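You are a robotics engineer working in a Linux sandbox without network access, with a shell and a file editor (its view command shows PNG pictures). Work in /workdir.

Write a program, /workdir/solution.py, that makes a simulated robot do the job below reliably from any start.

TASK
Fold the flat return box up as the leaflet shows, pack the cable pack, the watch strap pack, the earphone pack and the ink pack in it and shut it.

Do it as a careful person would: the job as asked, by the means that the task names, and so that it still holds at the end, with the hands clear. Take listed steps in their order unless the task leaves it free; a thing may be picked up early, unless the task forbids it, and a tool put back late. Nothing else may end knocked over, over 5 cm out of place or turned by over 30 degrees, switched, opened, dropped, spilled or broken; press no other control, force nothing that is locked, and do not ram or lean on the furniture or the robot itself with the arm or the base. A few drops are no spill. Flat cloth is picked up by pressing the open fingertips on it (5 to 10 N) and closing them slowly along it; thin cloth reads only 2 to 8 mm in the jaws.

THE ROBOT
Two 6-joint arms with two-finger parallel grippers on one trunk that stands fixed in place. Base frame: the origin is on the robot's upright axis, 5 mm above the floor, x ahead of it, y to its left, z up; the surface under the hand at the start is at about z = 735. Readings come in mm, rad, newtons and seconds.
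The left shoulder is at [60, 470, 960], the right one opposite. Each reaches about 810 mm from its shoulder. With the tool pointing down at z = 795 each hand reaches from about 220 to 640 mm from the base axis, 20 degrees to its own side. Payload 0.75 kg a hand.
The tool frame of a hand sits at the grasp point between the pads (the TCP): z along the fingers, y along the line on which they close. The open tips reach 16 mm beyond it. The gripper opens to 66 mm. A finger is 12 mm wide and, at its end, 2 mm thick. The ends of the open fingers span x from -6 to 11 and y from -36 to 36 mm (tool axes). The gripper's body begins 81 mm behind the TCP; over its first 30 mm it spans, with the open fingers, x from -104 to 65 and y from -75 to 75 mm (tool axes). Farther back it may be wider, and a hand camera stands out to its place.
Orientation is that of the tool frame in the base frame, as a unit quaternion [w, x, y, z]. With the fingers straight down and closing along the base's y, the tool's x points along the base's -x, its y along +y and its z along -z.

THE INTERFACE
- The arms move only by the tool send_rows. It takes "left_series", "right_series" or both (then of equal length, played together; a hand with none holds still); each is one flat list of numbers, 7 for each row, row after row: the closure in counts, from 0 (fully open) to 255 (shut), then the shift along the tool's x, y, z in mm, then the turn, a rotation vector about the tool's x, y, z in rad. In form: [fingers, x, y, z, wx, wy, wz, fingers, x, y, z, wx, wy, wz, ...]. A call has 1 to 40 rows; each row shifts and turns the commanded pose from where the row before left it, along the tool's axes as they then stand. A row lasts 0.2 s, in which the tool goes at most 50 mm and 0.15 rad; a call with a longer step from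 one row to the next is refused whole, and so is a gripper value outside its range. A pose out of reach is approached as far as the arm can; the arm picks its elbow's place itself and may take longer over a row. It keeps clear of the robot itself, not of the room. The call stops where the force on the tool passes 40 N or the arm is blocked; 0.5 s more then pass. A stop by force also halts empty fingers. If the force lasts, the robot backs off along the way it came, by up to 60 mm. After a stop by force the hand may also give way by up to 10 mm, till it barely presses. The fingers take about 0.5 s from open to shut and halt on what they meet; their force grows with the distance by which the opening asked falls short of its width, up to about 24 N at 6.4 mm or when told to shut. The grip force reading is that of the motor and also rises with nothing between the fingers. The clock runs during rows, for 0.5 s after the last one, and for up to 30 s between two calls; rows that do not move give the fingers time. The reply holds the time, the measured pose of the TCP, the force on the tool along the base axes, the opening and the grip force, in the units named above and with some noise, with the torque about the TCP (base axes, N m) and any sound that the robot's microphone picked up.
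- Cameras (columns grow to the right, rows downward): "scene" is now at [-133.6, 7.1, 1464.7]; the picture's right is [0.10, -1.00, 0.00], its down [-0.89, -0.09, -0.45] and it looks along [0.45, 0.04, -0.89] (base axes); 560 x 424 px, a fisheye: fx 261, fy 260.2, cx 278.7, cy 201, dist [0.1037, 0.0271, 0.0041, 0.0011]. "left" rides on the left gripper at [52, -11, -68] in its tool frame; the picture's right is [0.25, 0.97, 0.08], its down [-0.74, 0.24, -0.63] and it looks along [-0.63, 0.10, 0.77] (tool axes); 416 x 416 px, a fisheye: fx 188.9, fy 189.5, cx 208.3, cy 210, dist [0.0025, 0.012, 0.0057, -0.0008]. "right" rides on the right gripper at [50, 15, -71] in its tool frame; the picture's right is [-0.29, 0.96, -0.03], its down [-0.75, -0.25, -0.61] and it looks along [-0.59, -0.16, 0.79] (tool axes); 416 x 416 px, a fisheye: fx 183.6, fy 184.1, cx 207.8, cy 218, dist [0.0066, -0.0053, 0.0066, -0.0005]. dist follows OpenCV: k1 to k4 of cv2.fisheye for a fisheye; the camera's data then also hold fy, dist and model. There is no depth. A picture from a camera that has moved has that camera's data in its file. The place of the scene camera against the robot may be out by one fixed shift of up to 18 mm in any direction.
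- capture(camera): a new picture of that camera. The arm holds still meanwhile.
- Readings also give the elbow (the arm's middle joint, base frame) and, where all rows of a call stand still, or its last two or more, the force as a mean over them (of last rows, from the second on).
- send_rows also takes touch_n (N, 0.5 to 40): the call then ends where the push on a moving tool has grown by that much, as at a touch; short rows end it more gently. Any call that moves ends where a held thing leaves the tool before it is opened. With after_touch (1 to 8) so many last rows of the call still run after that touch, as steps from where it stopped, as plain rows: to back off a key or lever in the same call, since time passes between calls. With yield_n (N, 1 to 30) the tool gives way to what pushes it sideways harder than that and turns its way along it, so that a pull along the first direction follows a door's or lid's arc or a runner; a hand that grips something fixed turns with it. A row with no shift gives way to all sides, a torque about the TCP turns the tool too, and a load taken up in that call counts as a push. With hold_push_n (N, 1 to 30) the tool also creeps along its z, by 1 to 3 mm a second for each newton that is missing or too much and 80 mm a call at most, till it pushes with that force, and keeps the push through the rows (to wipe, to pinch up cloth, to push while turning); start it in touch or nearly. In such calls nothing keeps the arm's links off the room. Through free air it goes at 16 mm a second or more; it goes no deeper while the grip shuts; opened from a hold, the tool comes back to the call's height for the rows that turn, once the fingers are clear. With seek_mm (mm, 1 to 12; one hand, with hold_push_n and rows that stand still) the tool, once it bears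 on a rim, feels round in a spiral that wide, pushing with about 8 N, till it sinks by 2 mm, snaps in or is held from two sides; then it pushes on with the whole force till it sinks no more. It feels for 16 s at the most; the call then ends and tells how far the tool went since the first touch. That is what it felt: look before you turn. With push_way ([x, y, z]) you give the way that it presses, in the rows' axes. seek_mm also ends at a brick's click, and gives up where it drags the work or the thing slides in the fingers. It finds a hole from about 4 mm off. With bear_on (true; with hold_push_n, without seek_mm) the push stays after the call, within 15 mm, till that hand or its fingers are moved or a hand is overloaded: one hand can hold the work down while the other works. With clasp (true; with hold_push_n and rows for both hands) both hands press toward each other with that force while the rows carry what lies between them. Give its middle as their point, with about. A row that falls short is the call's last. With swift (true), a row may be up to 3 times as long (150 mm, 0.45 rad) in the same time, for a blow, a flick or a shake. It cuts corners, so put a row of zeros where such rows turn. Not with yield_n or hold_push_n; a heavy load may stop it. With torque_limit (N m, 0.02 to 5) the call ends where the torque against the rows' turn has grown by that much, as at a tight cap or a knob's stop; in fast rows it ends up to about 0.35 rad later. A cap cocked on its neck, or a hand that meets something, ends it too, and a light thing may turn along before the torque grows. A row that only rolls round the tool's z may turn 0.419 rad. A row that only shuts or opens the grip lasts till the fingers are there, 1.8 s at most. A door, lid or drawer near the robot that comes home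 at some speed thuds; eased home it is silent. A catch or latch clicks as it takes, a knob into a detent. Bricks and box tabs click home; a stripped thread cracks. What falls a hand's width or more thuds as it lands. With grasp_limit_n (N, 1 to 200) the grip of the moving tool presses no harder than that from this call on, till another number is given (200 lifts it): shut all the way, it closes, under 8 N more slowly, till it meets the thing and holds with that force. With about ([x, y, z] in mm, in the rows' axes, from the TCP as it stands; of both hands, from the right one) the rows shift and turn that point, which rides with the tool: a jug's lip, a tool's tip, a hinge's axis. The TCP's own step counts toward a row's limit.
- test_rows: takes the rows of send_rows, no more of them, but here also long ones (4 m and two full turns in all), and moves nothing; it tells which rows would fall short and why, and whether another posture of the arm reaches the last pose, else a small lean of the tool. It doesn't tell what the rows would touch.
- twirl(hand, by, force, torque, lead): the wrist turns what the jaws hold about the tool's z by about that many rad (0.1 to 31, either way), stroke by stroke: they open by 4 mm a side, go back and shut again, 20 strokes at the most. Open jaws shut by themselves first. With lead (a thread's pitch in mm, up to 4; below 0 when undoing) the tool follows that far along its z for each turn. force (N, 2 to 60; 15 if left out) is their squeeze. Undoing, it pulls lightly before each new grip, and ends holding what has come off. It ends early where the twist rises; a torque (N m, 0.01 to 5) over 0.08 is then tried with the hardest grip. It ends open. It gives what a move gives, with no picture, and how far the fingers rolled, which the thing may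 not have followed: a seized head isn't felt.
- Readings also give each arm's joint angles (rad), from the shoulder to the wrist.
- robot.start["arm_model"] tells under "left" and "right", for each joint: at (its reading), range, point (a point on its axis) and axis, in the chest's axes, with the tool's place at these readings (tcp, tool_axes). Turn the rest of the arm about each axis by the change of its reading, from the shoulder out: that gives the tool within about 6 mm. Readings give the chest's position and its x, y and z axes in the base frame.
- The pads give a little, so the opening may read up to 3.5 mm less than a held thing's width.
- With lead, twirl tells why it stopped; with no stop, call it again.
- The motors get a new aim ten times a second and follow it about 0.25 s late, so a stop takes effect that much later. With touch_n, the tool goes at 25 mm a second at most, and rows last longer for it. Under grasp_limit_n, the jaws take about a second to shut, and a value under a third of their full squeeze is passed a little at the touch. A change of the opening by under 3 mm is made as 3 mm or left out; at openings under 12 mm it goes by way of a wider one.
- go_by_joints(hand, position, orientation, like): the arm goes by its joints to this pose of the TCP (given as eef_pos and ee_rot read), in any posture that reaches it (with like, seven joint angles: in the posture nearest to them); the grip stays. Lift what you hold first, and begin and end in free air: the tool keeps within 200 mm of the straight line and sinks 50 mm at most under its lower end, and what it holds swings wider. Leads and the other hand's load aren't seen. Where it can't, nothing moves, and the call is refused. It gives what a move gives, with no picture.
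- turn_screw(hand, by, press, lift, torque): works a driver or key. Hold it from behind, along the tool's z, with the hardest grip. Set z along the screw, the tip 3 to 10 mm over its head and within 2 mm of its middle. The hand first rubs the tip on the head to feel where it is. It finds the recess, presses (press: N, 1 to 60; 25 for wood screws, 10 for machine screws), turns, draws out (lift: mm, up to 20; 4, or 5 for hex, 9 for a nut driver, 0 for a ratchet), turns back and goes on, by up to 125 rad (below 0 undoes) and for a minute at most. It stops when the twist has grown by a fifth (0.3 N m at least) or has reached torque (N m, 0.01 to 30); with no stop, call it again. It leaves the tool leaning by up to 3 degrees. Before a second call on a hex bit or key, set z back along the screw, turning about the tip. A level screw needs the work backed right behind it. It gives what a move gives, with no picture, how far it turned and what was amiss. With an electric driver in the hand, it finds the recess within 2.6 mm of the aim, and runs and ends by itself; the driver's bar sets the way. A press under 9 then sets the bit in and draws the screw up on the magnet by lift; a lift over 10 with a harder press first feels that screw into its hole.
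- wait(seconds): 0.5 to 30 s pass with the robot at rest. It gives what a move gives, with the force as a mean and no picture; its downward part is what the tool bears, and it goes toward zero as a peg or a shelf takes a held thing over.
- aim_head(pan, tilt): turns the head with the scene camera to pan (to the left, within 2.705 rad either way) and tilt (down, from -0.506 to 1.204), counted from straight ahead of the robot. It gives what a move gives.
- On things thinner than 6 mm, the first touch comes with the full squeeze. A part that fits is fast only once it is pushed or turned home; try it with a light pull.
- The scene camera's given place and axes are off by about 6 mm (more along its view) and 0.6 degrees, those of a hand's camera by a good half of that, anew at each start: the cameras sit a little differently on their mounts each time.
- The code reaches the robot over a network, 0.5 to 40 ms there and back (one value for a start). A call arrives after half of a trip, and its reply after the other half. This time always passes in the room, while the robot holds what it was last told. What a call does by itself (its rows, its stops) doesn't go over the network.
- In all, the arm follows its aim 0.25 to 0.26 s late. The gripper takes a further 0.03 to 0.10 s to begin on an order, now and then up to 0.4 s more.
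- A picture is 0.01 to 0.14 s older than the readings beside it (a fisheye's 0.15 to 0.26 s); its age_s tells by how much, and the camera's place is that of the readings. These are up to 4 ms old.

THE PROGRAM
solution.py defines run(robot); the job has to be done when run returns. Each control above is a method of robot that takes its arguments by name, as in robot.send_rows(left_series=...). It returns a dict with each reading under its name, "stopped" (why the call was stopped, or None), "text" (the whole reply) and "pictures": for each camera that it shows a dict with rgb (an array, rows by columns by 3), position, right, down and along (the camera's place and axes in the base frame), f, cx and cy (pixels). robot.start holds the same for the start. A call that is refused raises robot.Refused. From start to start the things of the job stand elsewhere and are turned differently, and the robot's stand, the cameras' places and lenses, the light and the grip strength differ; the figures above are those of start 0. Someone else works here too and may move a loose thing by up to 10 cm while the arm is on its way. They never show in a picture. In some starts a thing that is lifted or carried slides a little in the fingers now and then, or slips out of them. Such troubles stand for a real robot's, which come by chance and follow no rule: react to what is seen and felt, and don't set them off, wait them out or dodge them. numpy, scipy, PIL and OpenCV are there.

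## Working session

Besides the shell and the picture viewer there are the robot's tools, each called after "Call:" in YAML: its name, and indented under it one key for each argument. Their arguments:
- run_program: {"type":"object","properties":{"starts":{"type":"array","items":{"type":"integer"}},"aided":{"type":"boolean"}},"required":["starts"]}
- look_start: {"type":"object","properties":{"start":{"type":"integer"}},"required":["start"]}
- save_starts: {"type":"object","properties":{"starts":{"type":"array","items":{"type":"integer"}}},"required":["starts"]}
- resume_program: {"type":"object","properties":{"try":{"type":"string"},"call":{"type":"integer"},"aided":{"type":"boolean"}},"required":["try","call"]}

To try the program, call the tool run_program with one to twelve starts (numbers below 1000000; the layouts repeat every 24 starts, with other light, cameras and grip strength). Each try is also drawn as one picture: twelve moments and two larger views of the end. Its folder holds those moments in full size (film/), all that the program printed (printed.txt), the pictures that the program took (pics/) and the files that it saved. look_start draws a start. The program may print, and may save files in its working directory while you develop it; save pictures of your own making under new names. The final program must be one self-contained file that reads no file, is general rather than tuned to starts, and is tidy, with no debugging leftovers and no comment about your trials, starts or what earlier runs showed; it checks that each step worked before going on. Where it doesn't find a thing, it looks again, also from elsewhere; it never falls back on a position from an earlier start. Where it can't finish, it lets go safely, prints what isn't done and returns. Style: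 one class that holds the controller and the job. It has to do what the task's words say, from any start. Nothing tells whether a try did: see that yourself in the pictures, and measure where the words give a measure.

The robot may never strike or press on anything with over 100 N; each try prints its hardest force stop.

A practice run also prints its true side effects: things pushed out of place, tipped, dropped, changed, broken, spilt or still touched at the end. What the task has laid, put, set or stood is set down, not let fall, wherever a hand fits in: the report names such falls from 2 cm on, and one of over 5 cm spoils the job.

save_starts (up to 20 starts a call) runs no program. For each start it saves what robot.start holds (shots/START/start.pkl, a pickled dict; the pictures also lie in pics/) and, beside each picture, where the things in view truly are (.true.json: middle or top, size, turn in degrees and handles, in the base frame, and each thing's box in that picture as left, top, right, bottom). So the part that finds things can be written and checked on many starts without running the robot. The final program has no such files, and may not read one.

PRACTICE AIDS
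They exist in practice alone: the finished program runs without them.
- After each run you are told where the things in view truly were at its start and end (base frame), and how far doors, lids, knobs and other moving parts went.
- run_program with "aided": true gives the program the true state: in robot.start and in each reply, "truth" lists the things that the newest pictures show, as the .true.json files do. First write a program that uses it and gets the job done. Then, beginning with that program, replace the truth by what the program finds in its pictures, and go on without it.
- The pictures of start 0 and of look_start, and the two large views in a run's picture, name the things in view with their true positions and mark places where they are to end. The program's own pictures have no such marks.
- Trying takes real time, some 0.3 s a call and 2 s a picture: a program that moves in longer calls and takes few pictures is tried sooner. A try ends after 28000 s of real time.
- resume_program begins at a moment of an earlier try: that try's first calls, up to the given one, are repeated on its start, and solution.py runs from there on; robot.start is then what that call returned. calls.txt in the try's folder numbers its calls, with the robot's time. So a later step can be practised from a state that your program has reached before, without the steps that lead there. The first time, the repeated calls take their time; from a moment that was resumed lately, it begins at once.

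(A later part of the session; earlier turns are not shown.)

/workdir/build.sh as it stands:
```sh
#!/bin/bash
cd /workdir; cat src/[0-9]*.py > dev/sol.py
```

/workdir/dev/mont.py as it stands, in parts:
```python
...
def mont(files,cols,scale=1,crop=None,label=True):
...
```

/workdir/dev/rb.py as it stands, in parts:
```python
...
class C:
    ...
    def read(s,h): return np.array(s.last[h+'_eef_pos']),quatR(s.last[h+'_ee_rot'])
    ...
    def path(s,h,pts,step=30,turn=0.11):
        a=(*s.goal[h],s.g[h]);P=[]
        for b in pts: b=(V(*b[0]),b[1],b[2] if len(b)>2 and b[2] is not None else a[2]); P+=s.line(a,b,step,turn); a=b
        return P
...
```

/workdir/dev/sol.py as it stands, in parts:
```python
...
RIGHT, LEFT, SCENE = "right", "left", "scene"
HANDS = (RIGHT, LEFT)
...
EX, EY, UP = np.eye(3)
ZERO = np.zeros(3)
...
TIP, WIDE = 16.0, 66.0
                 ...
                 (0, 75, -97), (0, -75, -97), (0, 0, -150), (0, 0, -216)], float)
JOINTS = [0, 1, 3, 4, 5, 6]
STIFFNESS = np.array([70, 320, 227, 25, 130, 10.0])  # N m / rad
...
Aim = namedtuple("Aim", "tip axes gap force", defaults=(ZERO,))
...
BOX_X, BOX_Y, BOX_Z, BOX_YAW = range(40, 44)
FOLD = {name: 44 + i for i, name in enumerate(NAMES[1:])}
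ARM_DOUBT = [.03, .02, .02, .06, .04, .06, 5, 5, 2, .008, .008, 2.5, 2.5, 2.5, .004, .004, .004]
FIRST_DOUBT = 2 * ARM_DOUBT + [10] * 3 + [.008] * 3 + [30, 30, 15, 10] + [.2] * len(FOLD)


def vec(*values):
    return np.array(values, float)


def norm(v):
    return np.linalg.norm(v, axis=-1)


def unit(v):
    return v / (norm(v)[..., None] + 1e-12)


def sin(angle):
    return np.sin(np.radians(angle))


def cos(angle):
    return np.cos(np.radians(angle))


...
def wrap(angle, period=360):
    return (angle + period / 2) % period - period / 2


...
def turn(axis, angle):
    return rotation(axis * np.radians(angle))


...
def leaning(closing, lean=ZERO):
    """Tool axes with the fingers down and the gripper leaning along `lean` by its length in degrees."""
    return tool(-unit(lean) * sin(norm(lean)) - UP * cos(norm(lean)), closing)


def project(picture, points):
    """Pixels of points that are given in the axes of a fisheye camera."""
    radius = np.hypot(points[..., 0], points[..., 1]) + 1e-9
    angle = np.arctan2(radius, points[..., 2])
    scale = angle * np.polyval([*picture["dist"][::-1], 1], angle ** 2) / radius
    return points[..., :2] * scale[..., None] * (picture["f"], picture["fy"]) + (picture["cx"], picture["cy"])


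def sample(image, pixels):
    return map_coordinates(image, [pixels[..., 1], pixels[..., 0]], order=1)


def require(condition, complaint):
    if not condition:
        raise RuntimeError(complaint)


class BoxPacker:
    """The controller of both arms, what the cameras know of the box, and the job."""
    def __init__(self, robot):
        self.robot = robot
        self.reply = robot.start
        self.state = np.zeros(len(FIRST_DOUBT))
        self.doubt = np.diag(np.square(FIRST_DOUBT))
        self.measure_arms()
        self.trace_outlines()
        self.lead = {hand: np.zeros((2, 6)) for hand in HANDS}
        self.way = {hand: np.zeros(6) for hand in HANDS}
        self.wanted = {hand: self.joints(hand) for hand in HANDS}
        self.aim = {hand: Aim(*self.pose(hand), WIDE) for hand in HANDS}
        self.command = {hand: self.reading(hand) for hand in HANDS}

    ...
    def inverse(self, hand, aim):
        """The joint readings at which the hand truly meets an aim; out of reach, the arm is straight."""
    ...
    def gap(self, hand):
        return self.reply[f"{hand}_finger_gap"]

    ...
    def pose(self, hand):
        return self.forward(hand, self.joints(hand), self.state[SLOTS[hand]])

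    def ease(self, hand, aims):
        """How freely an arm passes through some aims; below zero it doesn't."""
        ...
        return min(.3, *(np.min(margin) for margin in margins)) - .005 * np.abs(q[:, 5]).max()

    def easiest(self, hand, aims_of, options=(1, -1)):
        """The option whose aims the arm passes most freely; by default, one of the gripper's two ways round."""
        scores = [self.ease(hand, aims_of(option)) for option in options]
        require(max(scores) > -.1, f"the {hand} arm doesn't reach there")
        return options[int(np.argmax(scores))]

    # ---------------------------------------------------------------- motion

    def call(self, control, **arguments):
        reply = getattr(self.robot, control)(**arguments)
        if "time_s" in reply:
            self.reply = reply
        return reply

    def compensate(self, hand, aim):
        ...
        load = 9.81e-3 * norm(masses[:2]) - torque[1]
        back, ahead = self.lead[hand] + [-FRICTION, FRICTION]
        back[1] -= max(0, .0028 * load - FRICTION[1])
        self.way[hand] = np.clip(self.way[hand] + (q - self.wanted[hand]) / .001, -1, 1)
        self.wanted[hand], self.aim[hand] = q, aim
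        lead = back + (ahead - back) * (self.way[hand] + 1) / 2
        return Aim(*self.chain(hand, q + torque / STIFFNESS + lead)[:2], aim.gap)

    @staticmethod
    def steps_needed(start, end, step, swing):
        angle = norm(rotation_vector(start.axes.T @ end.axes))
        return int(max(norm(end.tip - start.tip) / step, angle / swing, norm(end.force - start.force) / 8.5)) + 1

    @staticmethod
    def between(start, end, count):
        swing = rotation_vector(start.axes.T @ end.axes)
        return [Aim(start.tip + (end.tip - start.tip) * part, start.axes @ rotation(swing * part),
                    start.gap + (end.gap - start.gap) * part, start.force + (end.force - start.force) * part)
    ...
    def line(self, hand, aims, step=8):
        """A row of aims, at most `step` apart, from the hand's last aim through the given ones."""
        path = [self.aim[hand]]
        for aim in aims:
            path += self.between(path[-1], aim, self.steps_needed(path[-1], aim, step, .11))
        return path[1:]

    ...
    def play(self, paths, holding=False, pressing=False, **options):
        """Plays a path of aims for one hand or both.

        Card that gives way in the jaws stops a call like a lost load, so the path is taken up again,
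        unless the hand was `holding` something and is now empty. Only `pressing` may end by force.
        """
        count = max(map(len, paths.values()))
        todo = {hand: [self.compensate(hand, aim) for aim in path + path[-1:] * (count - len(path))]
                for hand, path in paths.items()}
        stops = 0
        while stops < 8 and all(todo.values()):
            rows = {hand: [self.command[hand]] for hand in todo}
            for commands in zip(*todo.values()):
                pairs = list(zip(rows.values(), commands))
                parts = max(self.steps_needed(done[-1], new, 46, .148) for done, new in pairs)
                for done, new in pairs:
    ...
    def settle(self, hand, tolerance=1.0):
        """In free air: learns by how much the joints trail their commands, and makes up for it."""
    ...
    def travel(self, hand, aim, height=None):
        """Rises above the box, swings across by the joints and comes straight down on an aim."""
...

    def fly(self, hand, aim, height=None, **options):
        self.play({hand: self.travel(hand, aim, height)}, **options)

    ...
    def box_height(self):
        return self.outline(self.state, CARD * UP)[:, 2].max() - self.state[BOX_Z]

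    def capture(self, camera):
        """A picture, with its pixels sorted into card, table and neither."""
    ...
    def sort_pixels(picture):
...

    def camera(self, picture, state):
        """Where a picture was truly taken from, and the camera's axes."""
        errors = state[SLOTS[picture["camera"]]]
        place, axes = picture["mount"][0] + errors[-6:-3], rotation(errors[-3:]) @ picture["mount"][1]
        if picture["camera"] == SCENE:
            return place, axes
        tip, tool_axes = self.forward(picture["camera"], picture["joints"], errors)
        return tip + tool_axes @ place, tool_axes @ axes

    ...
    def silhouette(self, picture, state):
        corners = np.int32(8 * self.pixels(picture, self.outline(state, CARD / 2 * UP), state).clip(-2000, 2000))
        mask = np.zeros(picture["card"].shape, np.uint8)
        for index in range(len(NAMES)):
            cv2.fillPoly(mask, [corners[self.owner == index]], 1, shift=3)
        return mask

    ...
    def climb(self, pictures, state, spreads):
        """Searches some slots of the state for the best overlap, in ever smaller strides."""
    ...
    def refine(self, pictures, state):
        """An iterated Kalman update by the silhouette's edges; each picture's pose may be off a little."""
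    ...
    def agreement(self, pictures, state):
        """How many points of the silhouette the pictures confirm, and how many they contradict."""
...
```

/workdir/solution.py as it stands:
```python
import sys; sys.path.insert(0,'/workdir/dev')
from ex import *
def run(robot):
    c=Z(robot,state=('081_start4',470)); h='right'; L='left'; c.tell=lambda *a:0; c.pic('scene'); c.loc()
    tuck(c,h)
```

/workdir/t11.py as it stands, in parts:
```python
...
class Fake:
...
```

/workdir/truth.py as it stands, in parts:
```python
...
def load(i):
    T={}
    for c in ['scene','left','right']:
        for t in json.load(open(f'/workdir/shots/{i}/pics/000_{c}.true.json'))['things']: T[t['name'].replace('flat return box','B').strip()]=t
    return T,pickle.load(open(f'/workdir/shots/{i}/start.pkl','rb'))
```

View /workdir/v/a.png

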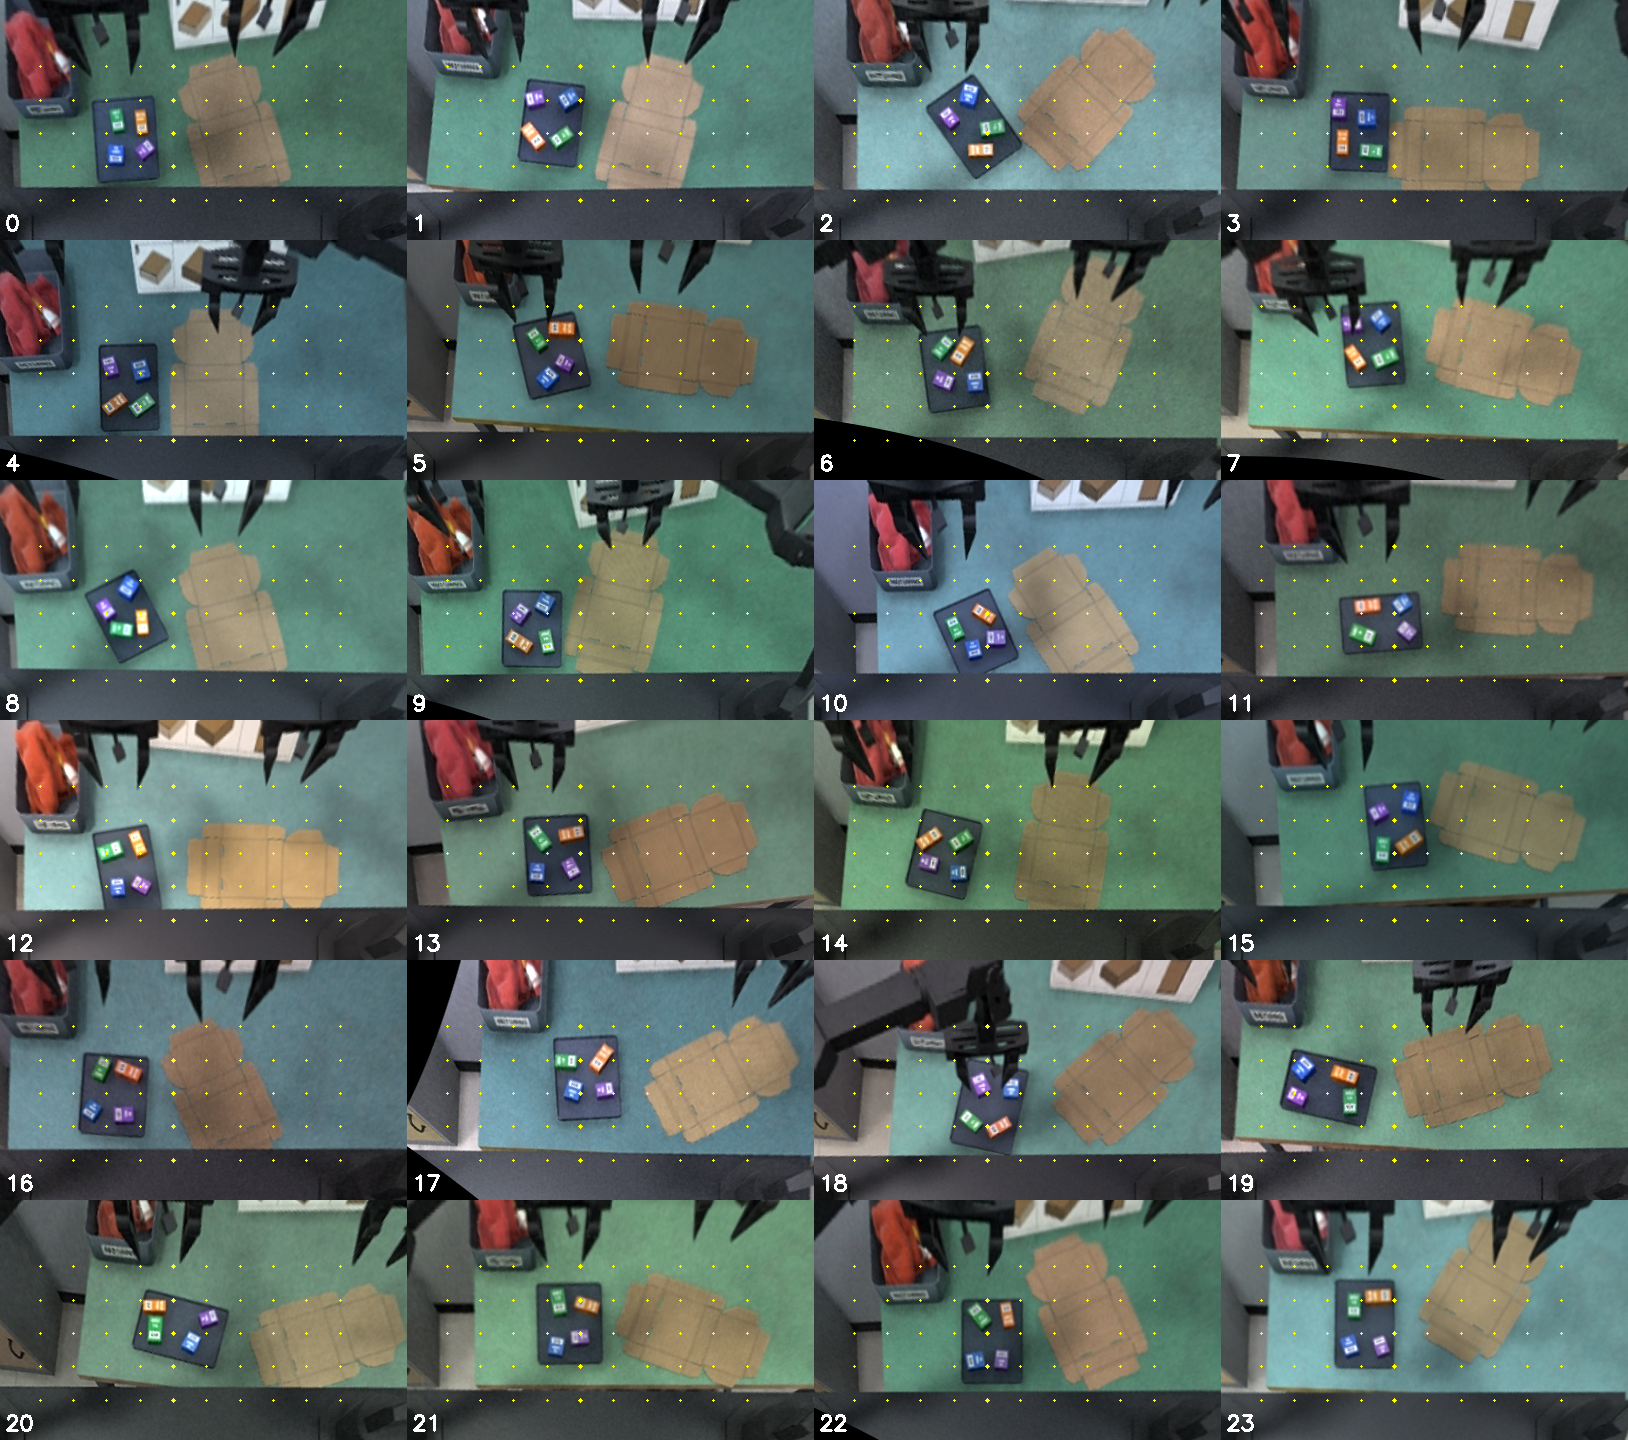

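```bash
cd /workdir && for r in 046 047 048 049 050; do echo "=== $r"; tail -n +3 runs/${r}_start4/solution.py | cut -c1-260; done; f(){ sed 's/\.0\b//g; s/None/-/g; s/\([0-9]\)\.\([] ]\)/\1\2/g; s/,//g' runs/$1_start4/out.txt | tr -s ' ' | grep -v MARK | cut -c1-110; }; f 050; f 051; f 055 | tail -22
```

```text
=== 046
def run(robot):
    c=Z(robot,state=('044_start4',78)); h='right'; c.pic('scene'); c.loc()
    for nm,sx in(('right side',1),):
        a=(h,nm,(86.5*sx,20),(sx,0),45); f=c.side(h,V(86.5*sx,20,0),V(sx,0,0))
        c.fly(h,c.at((43*sx,20,8),c.ori((f*sx,0)),66,-f))
        c.crimp(*a,f,70,138,46); c.loc(); c.lift(h); c.mark()
    c.carry(h,V(87,0,25),(1,0),0,[(365,-310,10)]); c.pic('scene'); c.loc(); c.mark()
    c.hold('left',(-30,100),45,14)
    c.mark()
    for nm,sx in(('left side',-1),('right side',1)):
        c.ear(h,sx,-1,82,158); c.pic(h)
    c.park(h); c.pic('scene'); c.pic('left'); c.mark()
=== 047
def run(robot):
    c=Z(robot,state=('046_start4',127)); h='right'; c.pic('scene'); c.loc()
    c.lift('left',20); c.hold('left',(-20,135),42,14); c.pic(h); c.loc()
    a=(h,FW,(0,-117.5),(0,-1),46.5); f=c.pinch(*a); c.pic(h); c.loc()
    c.crimp(*a,f,17,84); c.loc(); c.mark()
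    out=V(0,-1,0); R=lambda t:c.ori(f*out,out[:2]*t)
    P=lambda phi,th,g=0,r=22:(*c.at(chainpt(phi,th,r),R(90-th))[:2],G(g))
    c.lift(h,35); c.go(h,[P(0,50,30,60)],15); c.settle(h,1,2); c.go(h,[P(0,48,30)]); c.rep('at',h,0,FW); c.go(h,[P(0,48,0)],wait=2); c.rep('grip',h,0,FW); c.pic(h)
    for A in((10,20,30),(40,50,60),(70,80,90)):
        c.go(h,[P(p,p+48) for p in A]); c.rep(A[-1],h,0,FW)
    c.call('wait',seconds=8); c.pic(h); c.pic('scene'); c.mark()
    c.go(h,[P(p,p+40) for p in (80,70,60,52)]); c.go(h,[P(52,92,30)],wait=1); c.go(h,[P(52,92,30,70)]); c.rep('rel',h,0,FW); c.pic(h); c.pic('scene'); c.mark()
=== 048
def run(robot):
    c=Z(robot,state=('047_start4',152)); h='right'; c.pic('scene'); c.loc()
    c.lift('left',20); c.hold('left',(-20,135),42,14); c.pic(h); c.loc(); c.mark()
    out=V(0,-1,0); f=np.sign((c.B.T@c.goal[h][1][:,1])@out); R=lambda t:c.ori(f*out,out[:2]*t)
    PB=lambda p,t,g=66:c.at(p,R(t),g,f)
    c.go(h,[PB(chainpt(0,th,44,-1.5)-UP*22,0) for th in(40,50,60,70,80,90)]+[PB(V(0,-122.5,8),0),PB(V(0,-122.5,3),0)],5); c.rep('in',h,f,FW)
    A=V(0,-57,3); L=53; a=12
    def S(phi,n=22,sq=5):
        e=V(a+L*cosd(phi),L*sind(phi)); g=np.linalg.norm(e); return (*c.at(A,R(-np.degrees(np.arctan2(e[1],e[0]))),g,-f)[:2],G(g-sq),-UP*n-c.B@out*n*.15)
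    c.play({h:[S(0,5,-1),S(0,12,-1),S(0,22,-1),S(0)]}); c.rep('press',h,-f,FW)
    for P in((3,8,13,18,24),(30,36,42,48,54)): c.play({h:[S(p) for p in P]}); c.rep(P[-1],h,-f,FW)
    c.call('wait',seconds=5); c.pic(h); c.mark()
    c.play({h:[S(48,20,3),S(40,16,2),S(32,10,0),S(28,0,-2)]}); c.rep('back',h,-f,FW)
    c.go(h,[PB(chainpt(28,th,44,-1.5)-UP*28,min(0,90-th)) for th in(110,100,90,80,70)],5); c.rep('out',h,f,FW); c.lift(h,50); c.pic(h); c.pic('scene'); c.mark()
=== 049
def run(robot):
    c=Z(robot,state=('048_start4',170)); h='right'; c.pic('scene'); c.loc()
    out=V(0,-1,0); f=np.sign((c.B.T@c.goal[h][1][:,1])@out); R=lambda t:c.ori(f*out,out[:2]*t)
    def S(phi,top,th,r=30,n=-2.5,g=None):
        p=chain3(phi,top,th,r,n); return c.at(p,R(np.clip(115-th,0,45)),g if g is not None else np.clip(p[1]+71.5 if th>180 else (th-90)*.5,0,36),-f)
    c.go(h,[S(23,3,63,70,-8)],15); c.settle(h,1,2); c.go(h,[S(23,3,63,30,-8)]); c.rep('at',h,-f,FW)
    for P in([(23,3,65),(30,6,80),(40,7,95)],[(50,7,107),(60,7,118),(70,8,130)],[(80,8,141),(90,8,152)],[(90,9,165),(90,10,180)],[(90,12,195),(90,15,210)],[(90,30,222),(90,45,235)]):
        c.go(h,[S(*p) for p in P],5); c.rep(P[-1],h,-f,FW)
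        if P[-1][2]>170: c.pic(h); c.mark()
    for P in([(90,60,247)],[(90,75,258)],[(90,90,270)]):
        c.go(h,[S(*p,n=-1.5) for p in P],3); c.rep(P[-1],h,-f,FW); c.pic(h); c.mark()
    c.go(h,[(*c.goal[h],255)],wait=1); c.rep('shut',h,-f,FW); c.pic(h); c.pic('scene'); c.mark()
=== 050
def run(robot):
    c=Z(robot,state=('049_start4',179)); h='right'; c.pic(h); c.loc()
    out=V(0,-1,0); f=np.sign((c.B.T@c.goal[h][1][:,1])@out); R=lambda t:c.ori(f*out,out[:2]*t)
    def S(phi,top,th,w,r=30,n=-1.5):
        p=chain3(phi,top,th,r,n); return c.at(p,R(0),p[1]+70.5+w,-f)
    for P in([(90,10,180,12),(90,12,195,10),(90,15,210,7)],[(90,20,222,3),(90,30,235,0)],[(90,45,247,-2)],[(90,65,258,-3)],[(90,90,270,-4)]):
        c.go(h,[S(*p) for p in P],4); c.rep(P[-1],h,-f,FW); c.mark()
    c.go(h,[(*c.goal[h],255)],wait=1); c.rep('shut',h,-f,FW); c.pic(h); c.mark()
181 (90 15 210 7) [ 2.3 -38.4 41.2] gap 36.7 0.4 F [ 0 -0 6] [87.4 12.5 101.2 - 82.3 89.9 90.3] [371 -310 736]
182 (90 30 235 0) [ 3 -44.2 34.9] gap 26.6 11.8 F [-8 0 24] [90.4 13.5 114.1 - 83 90.4 90.4] [371 -310 736] 11
183 (90 45 247 -2) [ 3.4 -47.8 32.2] gap 23 27.2 F [-8 1 27] [89.8 17.4 119.1 - 84.1 89.6 89.6] [371 -310 736]
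184 (90 65 258 -3) [ 3.3 -50.3 30.6] gap 20.4 27.4 F [-11 -2 31] [89.7 23.5 120.2 - 85 89.6 89.6] [371 -310 73
185 (90 90 270 -4) [ 3.4 -54.7 26.1] gap 16.2 19.4 F [-7 0 28] [90.1 35.5 122.8 - 86.3 89.7 89.7] [371 -310 73
186 shut [ 3.3 -61.2 22.6] gap 9.2 27 F [-4 -2 20] [90.7 51.7 124 - 87.2 90 90] [371 -310 736] 11 0
189 (21 12) [ 1.3 -64.3 21.5] gap 12.6 7.3 F [3 1 0] [90.5 47.1 122.7 - 87.5 89.9 89.9] [370 -311 736] 10 0
 >> stopped in row 4 (right hand): the held thing left the tool; the commanded pose is now the measured one
190 (12 12) [ -1 -65.9 13.7] gap 12.6 2.9 F [2 1 0] [90.4 53 120.3 - 87.6 89.9 89.9] [369 -312 736] 10 0
191 (12 0) [ 3.1 -66.7 13.8] gap 8.1 31.3 F [ 2 -0 -0] [90.6 57.2 122 - 87.7 90 90] [371 -311 736] 11 0
192 (7 0) [ 3.4 -67 13.3] gap 8.1 31.8 F [-7 -1 16] [90.6 58.3 121 - 87.7 90 90] [371 -311 736] 11 0
193 (9 13) [ 2.2 -67.3 11.4] gap 11.8 5.5 F [ 3 0 -3] [90.5 52.7 121.5 - 87.5 89.9 89.9] [371 -313 736] 11 0
194 (9 20) [ 2.6 -66.8 12 ] gap 20.2 1.5 F [ 3 -1 -1] [89.5 47 115.2 - 87.4 89.6 89.6] [372 -316 736] 11 0
132 close [ 1.5 -163.8 -0.9] gap 54.9 18.3 F [ 0 -8 27] [0.1 0.2 -0.1 - - 88.7 88.9] [369 -311 736] 10 0
133 24 [ 1.6 -160.4 18.2] gap 53.8 14.3 F [-4 -8 30] [0 11.8 12.5 - - 88.7 88.9] [369 -311 736] 10 0
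134 36 [ 1.7 -155.7 26.8] gap 52.6 11.1 F [-2 -8 28] [0.1 14.3 23 - - 88.7 88.9] [369 -311 736] 10 0
135 40 [ 1.7 -153.7 29.4] gap 52.1 8.6 F [ -0 -10 27] [0 14.3 27.2 - - 88.7 88.9] [369 -311 736] 10 0
136 open [ 2.6 -168.1 12 ] gap 58.5 0 F [ 3 -1 -1] [0.1 1 9.4 - - 88.7 88.9] [369 -311 736] 10 0
141 under [ 0.5 -148.6 3.3] gap 21.6 0.3 F [ 2 -1 -3] [1.4 1.5 10.1 - - 88.7 88.8] [369 -311 738] 10 1
142 deep [ -1.6 -108.9 25.2] gap 21.6 0.2 F [ 3 -2 -3] [2.1 1.5 10.1 - - 88.7 88.8] [369 -310 749] 10 8
143 shut [ -1.4 -104.2 25.3] gap 2.5 33.1 F [-3 4 3] [19.2 2.8 8.8 - - 88.7 88.8] [369 -311 742] 10 5
144 50 [ -1.4 -95.6 28.7] gap 2.2 33.2 F [ 2 -2 -1] [46.3 2.7 7.9 - - 88.7 88.8] [369 -311 736] 10 0
145 40 [ -0.6 -89.3 29 ] gap 9 15.1 F [ 2 5 -0] [53.9 15.9 14.9 - - 88.6 88.8] [369 -311 736] 10 0
146 70 [ 0.6 -89.4 29.6] gap 12.6 14.4 F [-6 3 5] [54 45.5 14.6 - - 88.6 88.8] [370 -311 736] 10 0
149 out [ -0.4 -100.3 101.4] gap 20.2 0 F [-0 1 -3] [25.9 23.4 10 - - 88.6 88.8] [371 -311 736] 11 0
154 at [ 0.7 -126.2 56.3] gap 0 26.4 F [ 1 -1 2] [23.9 23.2 10 - - 88.6 88.8] [371 -311 736] 11 0
155 (83 32 150) [ 3.5 -47.7 69.7] gap 35.8 0.1 F [ 0 -1 2] [23.4 23.1 9.9 - - 88.6 88.7] [371 -311 736] 11 0
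156 (87 47 180 12) [ 1.9 -35.8 53.4] gap 45.4 0.1 F [-1 -1 2] [23.4 23.1 9.9 - 85.8 88.6 88.7] [371 -311 736] 
157 (87 62 210 7) [ 3.2 -39.5 39.3] gap 36.4 0.2 F [ 1 -0 1] [23.4 23.1 9.9 - 85.8 88.6 88.7] [371 -311 736] 1
158 (88 75 235 1) [ 3.2 -45.2 28.1] gap 24.4 0.1 F [ 1 -0 1] [23.4 23.1 9.9 - 85.8 88.6 88.7] [371 -311 736] 1
159 (89 80 247 -1) [ 1.6 -48.4 23.8] gap 18.5 0 F [0 0 2] [23.4 23.1 9.9 - 85.8 88.6 88.7] [371 -311 736] 11 0
160 (90 85 258 -3) [ 3.5 -53 21.8] gap 12.6 0 F [1 0 1] [23.4 23.1 9.9 - 85.8 88.6 88.7] [371 -311 736] 11 0
161 (90 90 270 -4) [ 2.6 -58.2 20 ] gap 5 0.1 F [ 2 -0 2] [23.4 23.1 9.9 - 85.8 88.6 88.7] [371 -311 736] 11 0
162 shut [ 3 -61.3 20 ] gap 0 26.1 F [2 1 2] [23.4 23.1 9.9 - 85.8 88.6 88.7] [371 -311 736] 11 0
164 open [ 2.9 -46.3 19.5] gap 30 0 F [-0 -0 1] [23.4 23.1 9.9 - 85.8 88.6 88.7] [371 -311 736] 11 0
```

```bash
cd /workdir && f(){ sed 's/\.0\b//g; s/None/-/g; s/\([0-9]\)\.\([] ]\)/\1\2/g; s/,//g' runs/$1_start4/out.txt | tr -s ' ' | grep -v MARK | cut -c1-100; }; f 047 | sed -n 8,16p; f 049 | head -8; f 056 | head -9; f 057|head -5
```

```text
142 36 [ 0.8 -155.7 26.6] gap 52.6 10.3 F [-3 -9 33] [-0.1 14.3 22.9 - - 89.6 89.9] [371 -311 736] 1
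143 48 [ 0.9 -148.2 34.1] gap 50.4 7.6 F [-0 -7 30] [-0.1 9.7 42.2 - - 89.6 89.9] [371 -311 736] 11 
 >> stopped in row 4 (right hand): the held thing left the tool; the commanded pose is now the measu
144 open [ 1.2 -160.1 18.2] gap 48.7 2.3 F [ 1 -1 3] [0 1.9 23.8 - - 89.6 89.9] [371 -312 736] 11 0
crimp [[17 -0 63] [28 8 62] [39 16 60] [50 24 58] [62 32 56] [73 41 53] [84 49 50]]
148 press [ -0.3 -100.6 1.8] gap 64.1 0.2 F [-1 -1 20] [-0 1.3 18.2 - - 89.6 89.9] [371 -312 736] 11
149 35 [ -0.5 -100.6 2.2] gap 59.1 0 F [-3 -2 22] [-0 7.3 28.3 - - 89.6 89.9] [371 -312 736] 11 0
150 59 [ -0.1 -100.6 2.5] gap 53.8 0.1 F [-3 -1 24] [-0 12.9 48.4 - - 89.6 89.9] [371 -312 736] 11 0
151 84 [ -0.8 -101.6 2.7] gap 45.1 0 F [-0 -2 23] [-0.1 9.9 75.5 - - 89.6 89.9] [371 -310 736] 11 0
174 at [ 1.8 -137.5 44.8] gap 0 24.2 F [ 1 -1 2] [23.1 2.6 37.9 - - 89.6 89.9] [371 -310 736] 11 0
175 (40 7 95) [ 2.2 -111.7 66.2] gap 1.7 0.1 F [ 4 -2 -2] [38.1 5 48.1 - - 89.6 89.9] [371 -310 737]
176 (70 8 130) [ 1.5 -72.7 76.6] gap 20.7 0 F [ 1 -1 -2] [63 8.1 59 - - 89.6 89.9] [371 -310 739] 11
177 (90 8 152) [ 1.9 -45.9 70.7] gap 30.8 0.1 F [-2 -2 2] [84.9 8 58.6 - - 89.6 89.9] [371 -310 737]
178 (90 10 180) [ 2.6 -37.7 57.7] gap 36.7 0.1 F [ 1 -1 4] [87.4 11 74.5 - 78.9 89.6 89.9] [371 -310
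180 (90 15 210) [ 3 -41.5 51 ] gap 31.6 3.1 F [-10 -1 30] [85.3 12.1 86.9 - 79 89.6 88.4] [371 -310 
 >> stopped in row 3 (right hand): the force on the tool passed its limit at 46 N (the readings are 
182 (90 45 235) [ -0.4 -43.7 46.6] gap 29.1 1.7 F [ 0 -0 -1] [87.7 9.8 97.2 - 80.5 89.2 89.1] [368 -
154 at [ 0.3 -139.8 39.2] gap 0 25.3 F [ 1 -0 1] [25.9 23.4 10 - - 88.6 88.8] [371 -311 736] 11 0
155 (83 32 150) [ 3.7 -52.6 71.8] gap 35.6 0 F [ 1 -1 3] [84.4 36.8 15.5 - - 88.9 88.9] [371 -311 73
156 (87 47 180 12) [ 3.8 -38 57.2] gap 44.8 0.1 F [ 1 -0 6] [90.6 54 22.3 - 86 92.7 93] [371 -311 73
157 (87 62 210 7) [ 3.7 -39 41.1] gap 37 0.1 F [0 1 6] [87 84.3 23 - 88.2 90.6 90.7] [371 -311 736] 
158 (88 75 235 1) [ 4.3 -46.2 32.5] gap 24.4 1.1 F [-2 1 11] [90.6 98.5 31.2 - 90.2 91.7 91] [371 -3
159 (89 80 247 -1) [ 4.9 -50.8 28.4] gap 19.6 2.9 F [-1 -1 10] [90.5 97.5 51.6 - 90.2 91 90.7] [371 
160 (90 85 258 -3) [ 5 -55.6 27.1] gap 15.7 28.9 F [-3 -2 17] [88.6 96.4 62.4 - 90.2 89.5 89.5] [371
161 (90 90 270 -4) [ 5 -55.5 27.1] gap 15.7 29.5 F [-3 -0 20] [88.6 96.4 62.4 - 90.2 89.5 89.5] [371
162 shut [ 5 -55.6 27.1] gap 15.7 29.9 F [-3 -1 18] [88.6 96.4 62.4 - 90.2 89.5 89.5] [371 -311 736]
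161 (28 11) [ 4.2 -62.2 31.8] gap 15.1 31.5 F [ 5 1 -1] [88.6 96.3 62.5 - 90.1 89.5 89.5] [371 -311 
162 (29 0) [ 3.8 -62.2 33 ] gap 15.1 31.4 F [ 6 2 -2] [88.6 96.2 62.6 - 90.1 89.5 89.5] [370 -311 73
163 (24 0) [ 3.6 -63.4 28.1] gap 15.4 31.1 F [2 0 5] [88.6 96.1 62.7 - 90.1 89.5 89.5] [370 -312 736
164 (19 0) [ 3.7 -63.6 27.9] gap 15.4 31.2 F [-6 1 21] [88.6 96.1 62.7 - 90.1 89.5 89.5] [370 -312 7
165 (22 14) [ 3.6 -63.6 27.8] gap 15.7 11.5 F [-2 1 7] [88.6 96.1 62.7 - 90.1 89.5 89.5] [370 -312 7
```

```bash
cd /workdir && python3 - <<'E'
import re
s=open('src/2_sight.py').read()
a=s.index('    @staticmethod\n    def sort_pixels'); b=s.index('    def camera(')
s=s[:a]+'''    def sort_pixels(self, picture):
        """Card is warmer than the table; a camera's first picture of the flat blank shows by how much."""
        red, green, blue = cv2.split(cv2.GaussianBlur(picture["rgb"].astype(np.float32), (0, 0), .7) + 3)
        warmth, yellow = np.log(red / green), np.log(green / blue)
        if picture["camera"] not in self.hues:
            pixels = self.pixels(picture, self.origin() + grid(220, 8), self.state)
            warm, gold, light = (sample(image, pixels) for image in (warmth, yellow, green))
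            lit = light > .6 * np.percentile(light, 90)
            card = warm > np.percentile(warm[lit], (8, 92)) @ (.2, .8)
            table = warm < np.percentile(warm[lit], (8, 92)) @ (.7, .3)
            self.hues[picture["camera"]] = [np.median(v) for v in (warm[lit & table], warm[lit & card], gold[lit & card])]
        table_warmth, card_warmth, card_yellow = self.hues[picture["camera"]]
        share = (warmth - table_warmth) / (card_warmth - table_warmth)
        light = np.median(np.append(green[(share < .33) & (green > 55)], 100))
        picture["table"] = np.float32((share < .33) & (green > .33 * light))
        picture["card"] = np.float32((share > .75) & (share < 1.6) & (yellow > card_yellow - .12) & (red > 22))
        picture["tableness"] = (green - red * np.exp(-card_warmth)) / (light * (1 - np.exp(table_warmth - card_warmth)))
        picture.update(warmth=warmth - card_warmth, yellow=yellow - card_yellow, light=green / light)
        return picture

'''+s[b:]
s=s.rstrip()+'''

    def search(self, picture):
        """The place and turn, anywhere on the table, at which the box fits a picture best."""
        places = vec(*TABLE, self.state[BOX_Z]) + grid(520, 5)
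        evidence = sample(picture["card"] - picture["table"], self.pixels(picture, places, self.state))
        around = self.pixels(picture, self.origin() + grid(320, 5), self.state)
        found = []
        for yaw in range(-268, 92, 4):
            state = self.state.copy()
            state[BOX_YAW] = yaw
            shadow = sample(np.float32(self.silhouette(picture, state)), around)
            fit = cv2.filter2D(evidence, -1, shadow, borderType=cv2.BORDER_CONSTANT)
            state[BOX_X:BOX_YAW] = places.reshape(-1, 3)[fit.argmax()]
            found.append((fit.max(), state))
        return max(found, key=lambda pair: pair[0])[1]

    def update(self, pictures, state, spreads):
        """Fits the estimate to pictures, and keeps the fit if they bear it out."""
        state, doubt = self.refine(pictures, self.climb(pictures, state, spreads))
        confirmed, contradicted = self.agreement(pictures, state)
        if confirmed < 25 + 3 * contradicted:
            return False
        self.state, self.doubt = state, doubt
        return True

    def viewpoint(self, station, heading, pitch, bank=0):
        """The aim that puts a hand's camera at a station; at a pitch of 45 its free view is straight down."""
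        ahead, left = vec(cos(heading), sin(heading), 0), vec(-sin(heading), cos(heading), 0)
        axes = leaning(left, ahead * pitch + left * bank)
        return Aim(station - axes @ CAMERA, axes, WIDE)

    def within_reach(self, hand, point, radius):
        out = (point - self.shoulder[hand]) * (1, 1, 0)
        return point - unit(out) * max(0, norm(out) - radius)

    def overlook(self, hand, target, distance):
        """Moves a hand, as little as may be, to where its camera looks down on a target."""
        def score(aim):
            return min(.12, self.ease(hand, [aim])) - .02 * norm(self.inverse(hand, aim) - self.wanted[hand])

        stations = {heading: target + distance * vec(-.3 * cos(heading), -.3 * sin(heading), 1) for heading in range(0, 360, 15)}
        aims = [self.viewpoint(self.within_reach(hand, station, 560), heading, 25) for heading, station in stations.items()]
        self.play({hand: self.travel(hand, max(aims, key=score))})

    def find_box(self):
        self.call("aim_head", pan=-.3, tilt=1.0)
        self.park(*HANDS)
        self.state[BOX_X:BOX_Z] = TABLE
        for _ in range(3):
            picture = self.capture(SCENE)
            self.state = self.search(picture)
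            if self.update([picture], self.state, DRIFT):
                return
        raise RuntimeError("the flat box isn't to be seen")

    def calibrate(self, hand):
        """Finds an arm's errors from pictures of the flat blank in many postures."""
        station = self.within_reach(hand, self.place(20 * EY), 430 if hand == RIGHT else 520) + 235 * UP
        outline = self.outline(self.state, ZERO)
        aims = []
        for heading in range(0, 360, 10):
            aim = self.viewpoint(station, heading, 18 + 20 * sin(11 * heading), 22 * cos(7 * heading))
            in_view = unit(outline - station) @ aim.axes @ vec(-sin(45), 0, cos(45)) > cos(48)
            if in_view.mean() > .5 and self.ease(hand, [aim]) > .03:
                aims.append(aim)
        require(len(aims) >= 4, f"the {hand} camera gets no view of the box")
        aims.sort(key=lambda aim: self.inverse(hand, aim)[5])
        fitted = 0
        for index in np.unique(np.linspace(0, len(aims) - 1, 10).round().astype(int)):
            lower = 45 * UP * (fitted > 2 and fitted % 2)
            self.play({hand: self.travel(hand, aims[index]._replace(tip=aims[index].tip - lower))})
            fitted += self.update([self.capture(hand)], self.state, DRIFT)
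        require(fitted >= 4, f"the {hand} camera doesn't find the box")

    def survey(self, folds=(), focus=ZERO):
        """Finds the box and its folds anew; `folds` holds the angles expected of those just worked on."""
        spreads = dict(DRIFT)
        for name, angle in dict(folds).items():
            self.state[FOLD[name]], spreads[FOLD[name]] = angle, 12
        for slot in (*DRIFT, *FOLD.values()):
            self.doubt[slot, slot] += spreads.get(slot, 2 if self.state[slot] > 5 else .3) ** 2
        for attempt in range(3):
            self.overlook(RIGHT, self.place(focus), 150 + max(45, self.box_height()) + 60 * attempt)
            pictures = [self.capture(RIGHT)]
            if self.update(pictures, self.state, spreads):
                return
            self.park(RIGHT)
            pictures.append(self.capture(SCENE))
            for slot in DRIFT:
                self.doubt[slot, slot] += 50 ** 2
            if self.update(pictures, self.search(pictures[1]), spreads):
                return
        raise RuntimeError("the box isn't to be made out")

'''
open('src/2_sight.py','w').write(s)

s=open('src/0_head.py').read()
s=s.replace('''JOINTS = [''','''CAMERA = np.array([50, 0, -87.0])
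JOINTS = [''')
s=s.replace('''def vec(*values):''','''DRIFT = {BOX_X: 8, BOX_Y: 8, BOX_YAW: 3}

# Places in the base frame: the middle of the right arm's part of the table, where the hands wait,
# and where the box is put (x, y, yaw) so that the arms reach the part that is folded next.
TABLE, TABLE_Z = (400, -260), 738
PARKED = {RIGHT: (340, -470, 960), LEFT: (300, 270, 960)}
SIDES_SITE, FRONT_SITE, LATCH_SITE, BACK_SITE = (335, -300, -90), (365, -305, 10), (340, -190, -95), (325, -165, -168)


def vec(*values):''').replace('len(FOLD)\n\n\nDRIFT','len(FOLD)\nDRIFT')
s=s.replace('''def project(''','''def flipped(aim):
    return aim._replace(axes=aim.axes * (-1, -1, 1))


def aligned(aims, last):
    """The aims, each with the gripper the same way round as in the one before."""
    result = []
    for aim in aims:
        last = aim if np.sum((aim.axes * last.axes)[:, :2]) > 0 else flipped(aim)
        result.append(last)
    return result


def grid(reach, step):
    """Level points around the origin, as an image."""
    ticks = np.arange(-reach, reach + 1, step, dtype=float)
    return np.stack(np.meshgrid(ticks, ticks, [0.], indexing="ij"), -1)[:, :, 0]


def project(''')
s=s.replace('''        self.doubt = np.diag(np.square(FIRST_DOUBT))
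''','''        self.state[BOX_Z] = TABLE_Z
        self.doubt = np.diag(np.square(FIRST_DOUBT))
        self.hues = {}
''')
open('src/0_head.py','w').write(s+'\n')

s=open('src/1_arms.py').read()
a=s.index('    def easiest'); b=s.index('    # ---------------------------------------------------------------- motion')
s=s[:a]+'''    def way_round(self, hand, aims):
        """The first of some aims, with the gripper that way round in which the arm passes them all best."""
        return max((aims[0], flipped(aims[0])), key=lambda first: self.ease(hand, aligned(aims, first)))

'''+s[b:]
s=s.replace("        for aim in aims:\n            path += self.between","        for aim in aligned(aims, path[0]):\n            path += self.between")
s=s.replace("for aim in path + path[-1:] * (count - len(path))]","for aim in aligned(path + path[-1:] * count, self.aim[hand])[:count]]")
a=s.index('    def fly(')
s=s[:a]+'''    def fly(self, hand, aim, *later, height=None, **options):
        """Travels to an aim, the way round that suits the later aims too."""
        first = self.way_round(hand, [aim, *later])
        require(self.ease(hand, aligned([aim, *later], first)) > -.1, f"the {hand} arm doesn't reach there")
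        self.play({hand: self.travel(hand, first, height)}, **options)
        self.settle(hand)

    def park(self, *hands):
        self.play({hand: self.travel(hand, Aim(vec(*PARKED[hand]), leaning(EY), self.aim[hand].gap)) for hand in hands})

    def pause(self, seconds):
        self.call("wait", seconds=seconds)

    # ---------------------------------------------------------------- the box frame

    def origin(self):
        return self.state[BOX_X:BOX_YAW]

    def heading(self):
        return turn(UP, self.state[BOX_YAW])

    def place(self, point):
        return self.origin() + self.heading() @ point

    def fold(self, name):
        return self.state[FOLD[name]]

    def at(self, point, axes, gap=0., finger=0, ask=None, force=ZERO):
        """An aim in the box frame: the fingertip on the tool's +y or -y side, or their middle, at a point.

        The fingers are expected to stand `gap` apart; with `ask` they are told another opening, to squeeze.
        """
        return Aim(self.place(point - axes[:, 1] * finger * gap / 2), self.heading() @ axes,
                   gap if ask is None else ask, self.heading() @ force)

    def fingertip(self, hand, side=ZERO):
        """Where the fingertip on that side is in the box frame."""
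        tip, axes = self.pose(hand)
        closing = axes[:, 1] @ self.heading()
        return (tip - self.origin()) @ self.heading() + closing * np.sign(closing @ side) * self.gap(hand) / 2

'''
open('src/1_arms.py','w').write(s)
E
./build.sh; cat > t12.py <<'E'
import sys,pickle,time; sys.path.insert(0,'dev')
from sol import *; from mont import mont; from t11 import Fake; from truth import load
np.set_printoptions(precision=2,suppress=True,linewidth=200)
for i in range(24):
    T,S=load(i); r=Fake(); r.start=S; c=BoxPacker(r); b=T['B']; c.state[40:42]=TABLE; t=time.time()
    r.pic=S['pictures']['scene']; p=c.capture(SCENE); c.state=c.search(p); ok=c.update([p],c.state,DRIFT)
    n=[]
    c.aim={h:Aim(vec(*PARKED[h]),leaning(EY),66) for h in HANDS}
    for h in HANDS:
        k=[0]; c.play=lambda *a:0; c.capture=lambda *a:0; c.update=lambda *a:k.append(1) or 1; c.calibrate(h); n.append(len(k)-1)
    print(i,ok,np.array(c.hues[SCENE]),(c.state[40:43]-b['centre']).round(),round(wrap(c.state[43]-b['yaw']),1),*c.agreement([p],c.state),n)
print(time.time()-t,c.limits.T)
E
python3 t12.py
```

```text
0 True [-0.39  0.11  0.17] [ 8. -1.  7.] -0.3 188 0 [10, 10]
1 True [-0.4   0.12  0.12] [10. -3. -0.] 1.1 195 2 [10, 8]
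2 True [-0.27  0.16  0.18] [5. 5. 6.] 0.6 244 0 [10, 7]
3 True [-0.28  0.13  0.24] [ 4. -1. -3.] 0.3 181 0 [10, 10]
4 True [-0.39  0.07  0.13] [-7. -4.  1.] 0.0 171 2 [10, 10]
5 True [-0.36  0.16  0.26] [ 3.  0. -2.] -0.3 251 0 [10, 7]
6 True [-0.27  0.08  0.2 ] [-6.  3.  9.] 0.2 222 2 [10, 7]
7 True [-0.4   0.14  0.24] [-10.  13.   5.] 0.3 247 0 [10, 7]
8 True [-0.37  0.08  0.19] [-6. -6.  8.] -0.3 182 0 [10, 10]
9 True [-0.49  0.03  0.28] [5. 4. 1.] 0.7 189 2 [10, 10]
10 True [-0.32  0.08  0.15] [-11.   2.   7.] 0.0 194 0 [10, 7]
11 True [-0.25  0.14  0.23] [-10.  -5.   0.] -0.7 248 0 [10, 6]
12 True [-0.23  0.2   0.35] [3. 5. 4.] 0.4 183 0 [10, 7]
13 True [-0.23  0.21  0.27] [ 8. -2.  7.] 0.2 235 0 [10, 8]
14 True [-0.38  0.07  0.35] [12.  7. -7.] -0.6 199 0 [10, 9]
15 True [-0.46  0.03  0.26] [ 8.  0. 10.] -0.8 251 0 [10, 6]
16 True [-0.25  0.21  0.19] [ 2. -3.  6.] -0.4 188 0 [10, 10]
17 True [-0.31  0.15  0.23] [-13.  -2.   7.] -0.1 245 0 [10, 5]
18 True [-0.28  0.18  0.22] [ 1. -7.  7.] -0.1 247 0 [10, 6]
19 True [-0.3   0.16  0.26] [ 5. -0.  3.] 0.7 247 0 [10, 8]
20 True [-0.25  0.08  0.27] [ 3. -5.  9.] -0.3 211 0 [10, 5]
21 True [-0.32  0.13  0.3 ] [  6. -12.  -2.] -0.5 233 6 [10, 7]
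22 True [-0.41  0.18  0.22] [-2. -1. 11.] -0.5 245 0 [10, 7]
23 True [-0.32  0.09  0.24] [3. 5. 3.] 0.1 216 0 [10, 7]
0.5321896076202393 [[-3.05 -1.82  0.03 -3.05 -1.83 -3.05]
 [ 3.05  1.22  3.11  3.05  2.2   3.05]]
```

```bash
cd /workdir && cat > t13.py <<'E'
import sys,pickle,time; sys.path.insert(0,'dev')
from sol import *; from mont import mont; from t11 import Fake; from truth import load
np.set_printoptions(precision=2,suppress=True,linewidth=200)
IM=[np.full((600,600,3),255,np.uint8) for _ in range(2)]
COL={'cable pack':(0,180,0),'watch strap pack':(0,140,255),'earphone pack':(255,60,0),'ink pack':(200,0,200),'goods tray':(0,0,0),'table':(200,200,0)}
def plot(im,c,p,T,off,n=60):
    rng=np.random.default_rng(0)
    for k,col in COL.items():
        t=T.get(k if k!='table' else 'goods tray')
        if not t: continue
        u=rng.uniform(-.45,.45,(n,3)); u[:,2]=.5
        if k=='goods tray': u[:,0]=np.sign(u[:,0])*.44
        if k=='table': u[:,1]=np.sign(u[:,1])*.6; u=u[:n//3]
        px=c.pixels(p,t['centre']+off+(u*t['size'])@turn(UP,t['yaw']).T,c.state); w,y,l=(sample(p[q],px) for q in('warmth','yellow','light'))
        if k=='goods tray': Ls.append(np.percentile(l,(50,90)))
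        for a,b in zip(w,y): cv2.circle(im,(int(330+a*220),int(300-b*220)),1,col,-1)
Ls=[]
for i in range(24):
    T,S=load(i); r=Fake(); r.start=S; c=BoxPacker(r); b=T['B']; c.state[40:42]=TABLE
    r.pic=S['pictures']['scene']; p=c.capture(SCENE); c.state=c.search(p); ok=c.update([p],c.state,DRIFT)
    plot(IM[0],c,p,T,c.state[40:43]+1.5*UP-b['centre'])
print(np.array(Ls).T); Ls=[]
for run,i in(('004_start4',4),('004_start9',9)):
    st,H=pickle.load(open(f'v/{run}.pkl','rb')); L=pickle.load(open(f'runs/{run}/log.pkl','rb')); r.start=L[0][1]; c=BoxPacker(r); c.state=st
    T={t['name']:t for l in L if l[0]=='pic' for t in l[3]['truth']}
    for h,_,p in H:
        if h==LEFT: c.sort_pixels(p); plot(IM[1],c,p,T,st[40:43]+1.5*UP-T['flat return box']['centre'],40)
    print(c.hues)
print(np.array(Ls).T)
for im in IM:
    for v in(-1,-.5,0,.5,1): cv2.line(im,(int(330+v*220),0),(int(330+v*220),600),(200,200,200) if v else (90,90,90)); cv2.line(im,(0,int(300-v*220)),(600,int(300-v*220)),(200,200,200) if v else (90,90,90))
cv2.imwrite('v/a.png',mont(IM,2))
E
python3 t13.py
```

```text
[[0.61 0.5  0.44 0.51 0.53 0.54 0.46 0.55 0.55 0.56 0.45 0.47 0.5  0.44 0.37 0.47 0.43 0.49]
 [0.65 1.28 0.52 0.86 0.56 0.57 0.96 0.63 0.6  0.91 0.59 0.58 0.57 0.53 0.49 0.49 0.53 0.52]]
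{'left': [np.float32(-0.4030412), np.float32(0.062205967), np.float32(0.23405169)]}
{'left': [np.float32(-0.49350482), np.float32(0.0044157817), np.float32(0.24416144)]}
[[0.45 0.   0.38 0.09 0.38 0.41 0.04 0.09 0.   0.   0.   0.1  0.46 0.42 0.26 0.01 0.36 0.   0.49 0.46 0.25 0.24 0.   0.6  0.48 0.62 0.   0.51 0.13 0.22 0.13 0.11 0.   0.   0.   0.   0.66 0.61 0.32
  0.  ]
 [0.67 0.55 0.57 0.5  0.64 0.56 0.59 0.52 0.5  0.   0.   0.54 0.63 0.61 0.99 0.52 0.61 0.   0.6  0.95 0.6  0.77 0.45 0.78 0.66 0.7  0.64 0.64 0.59 0.65 0.67 0.72 0.03 0.   0.   0.69 0.76 0.69 1.1
  0.62]]
```

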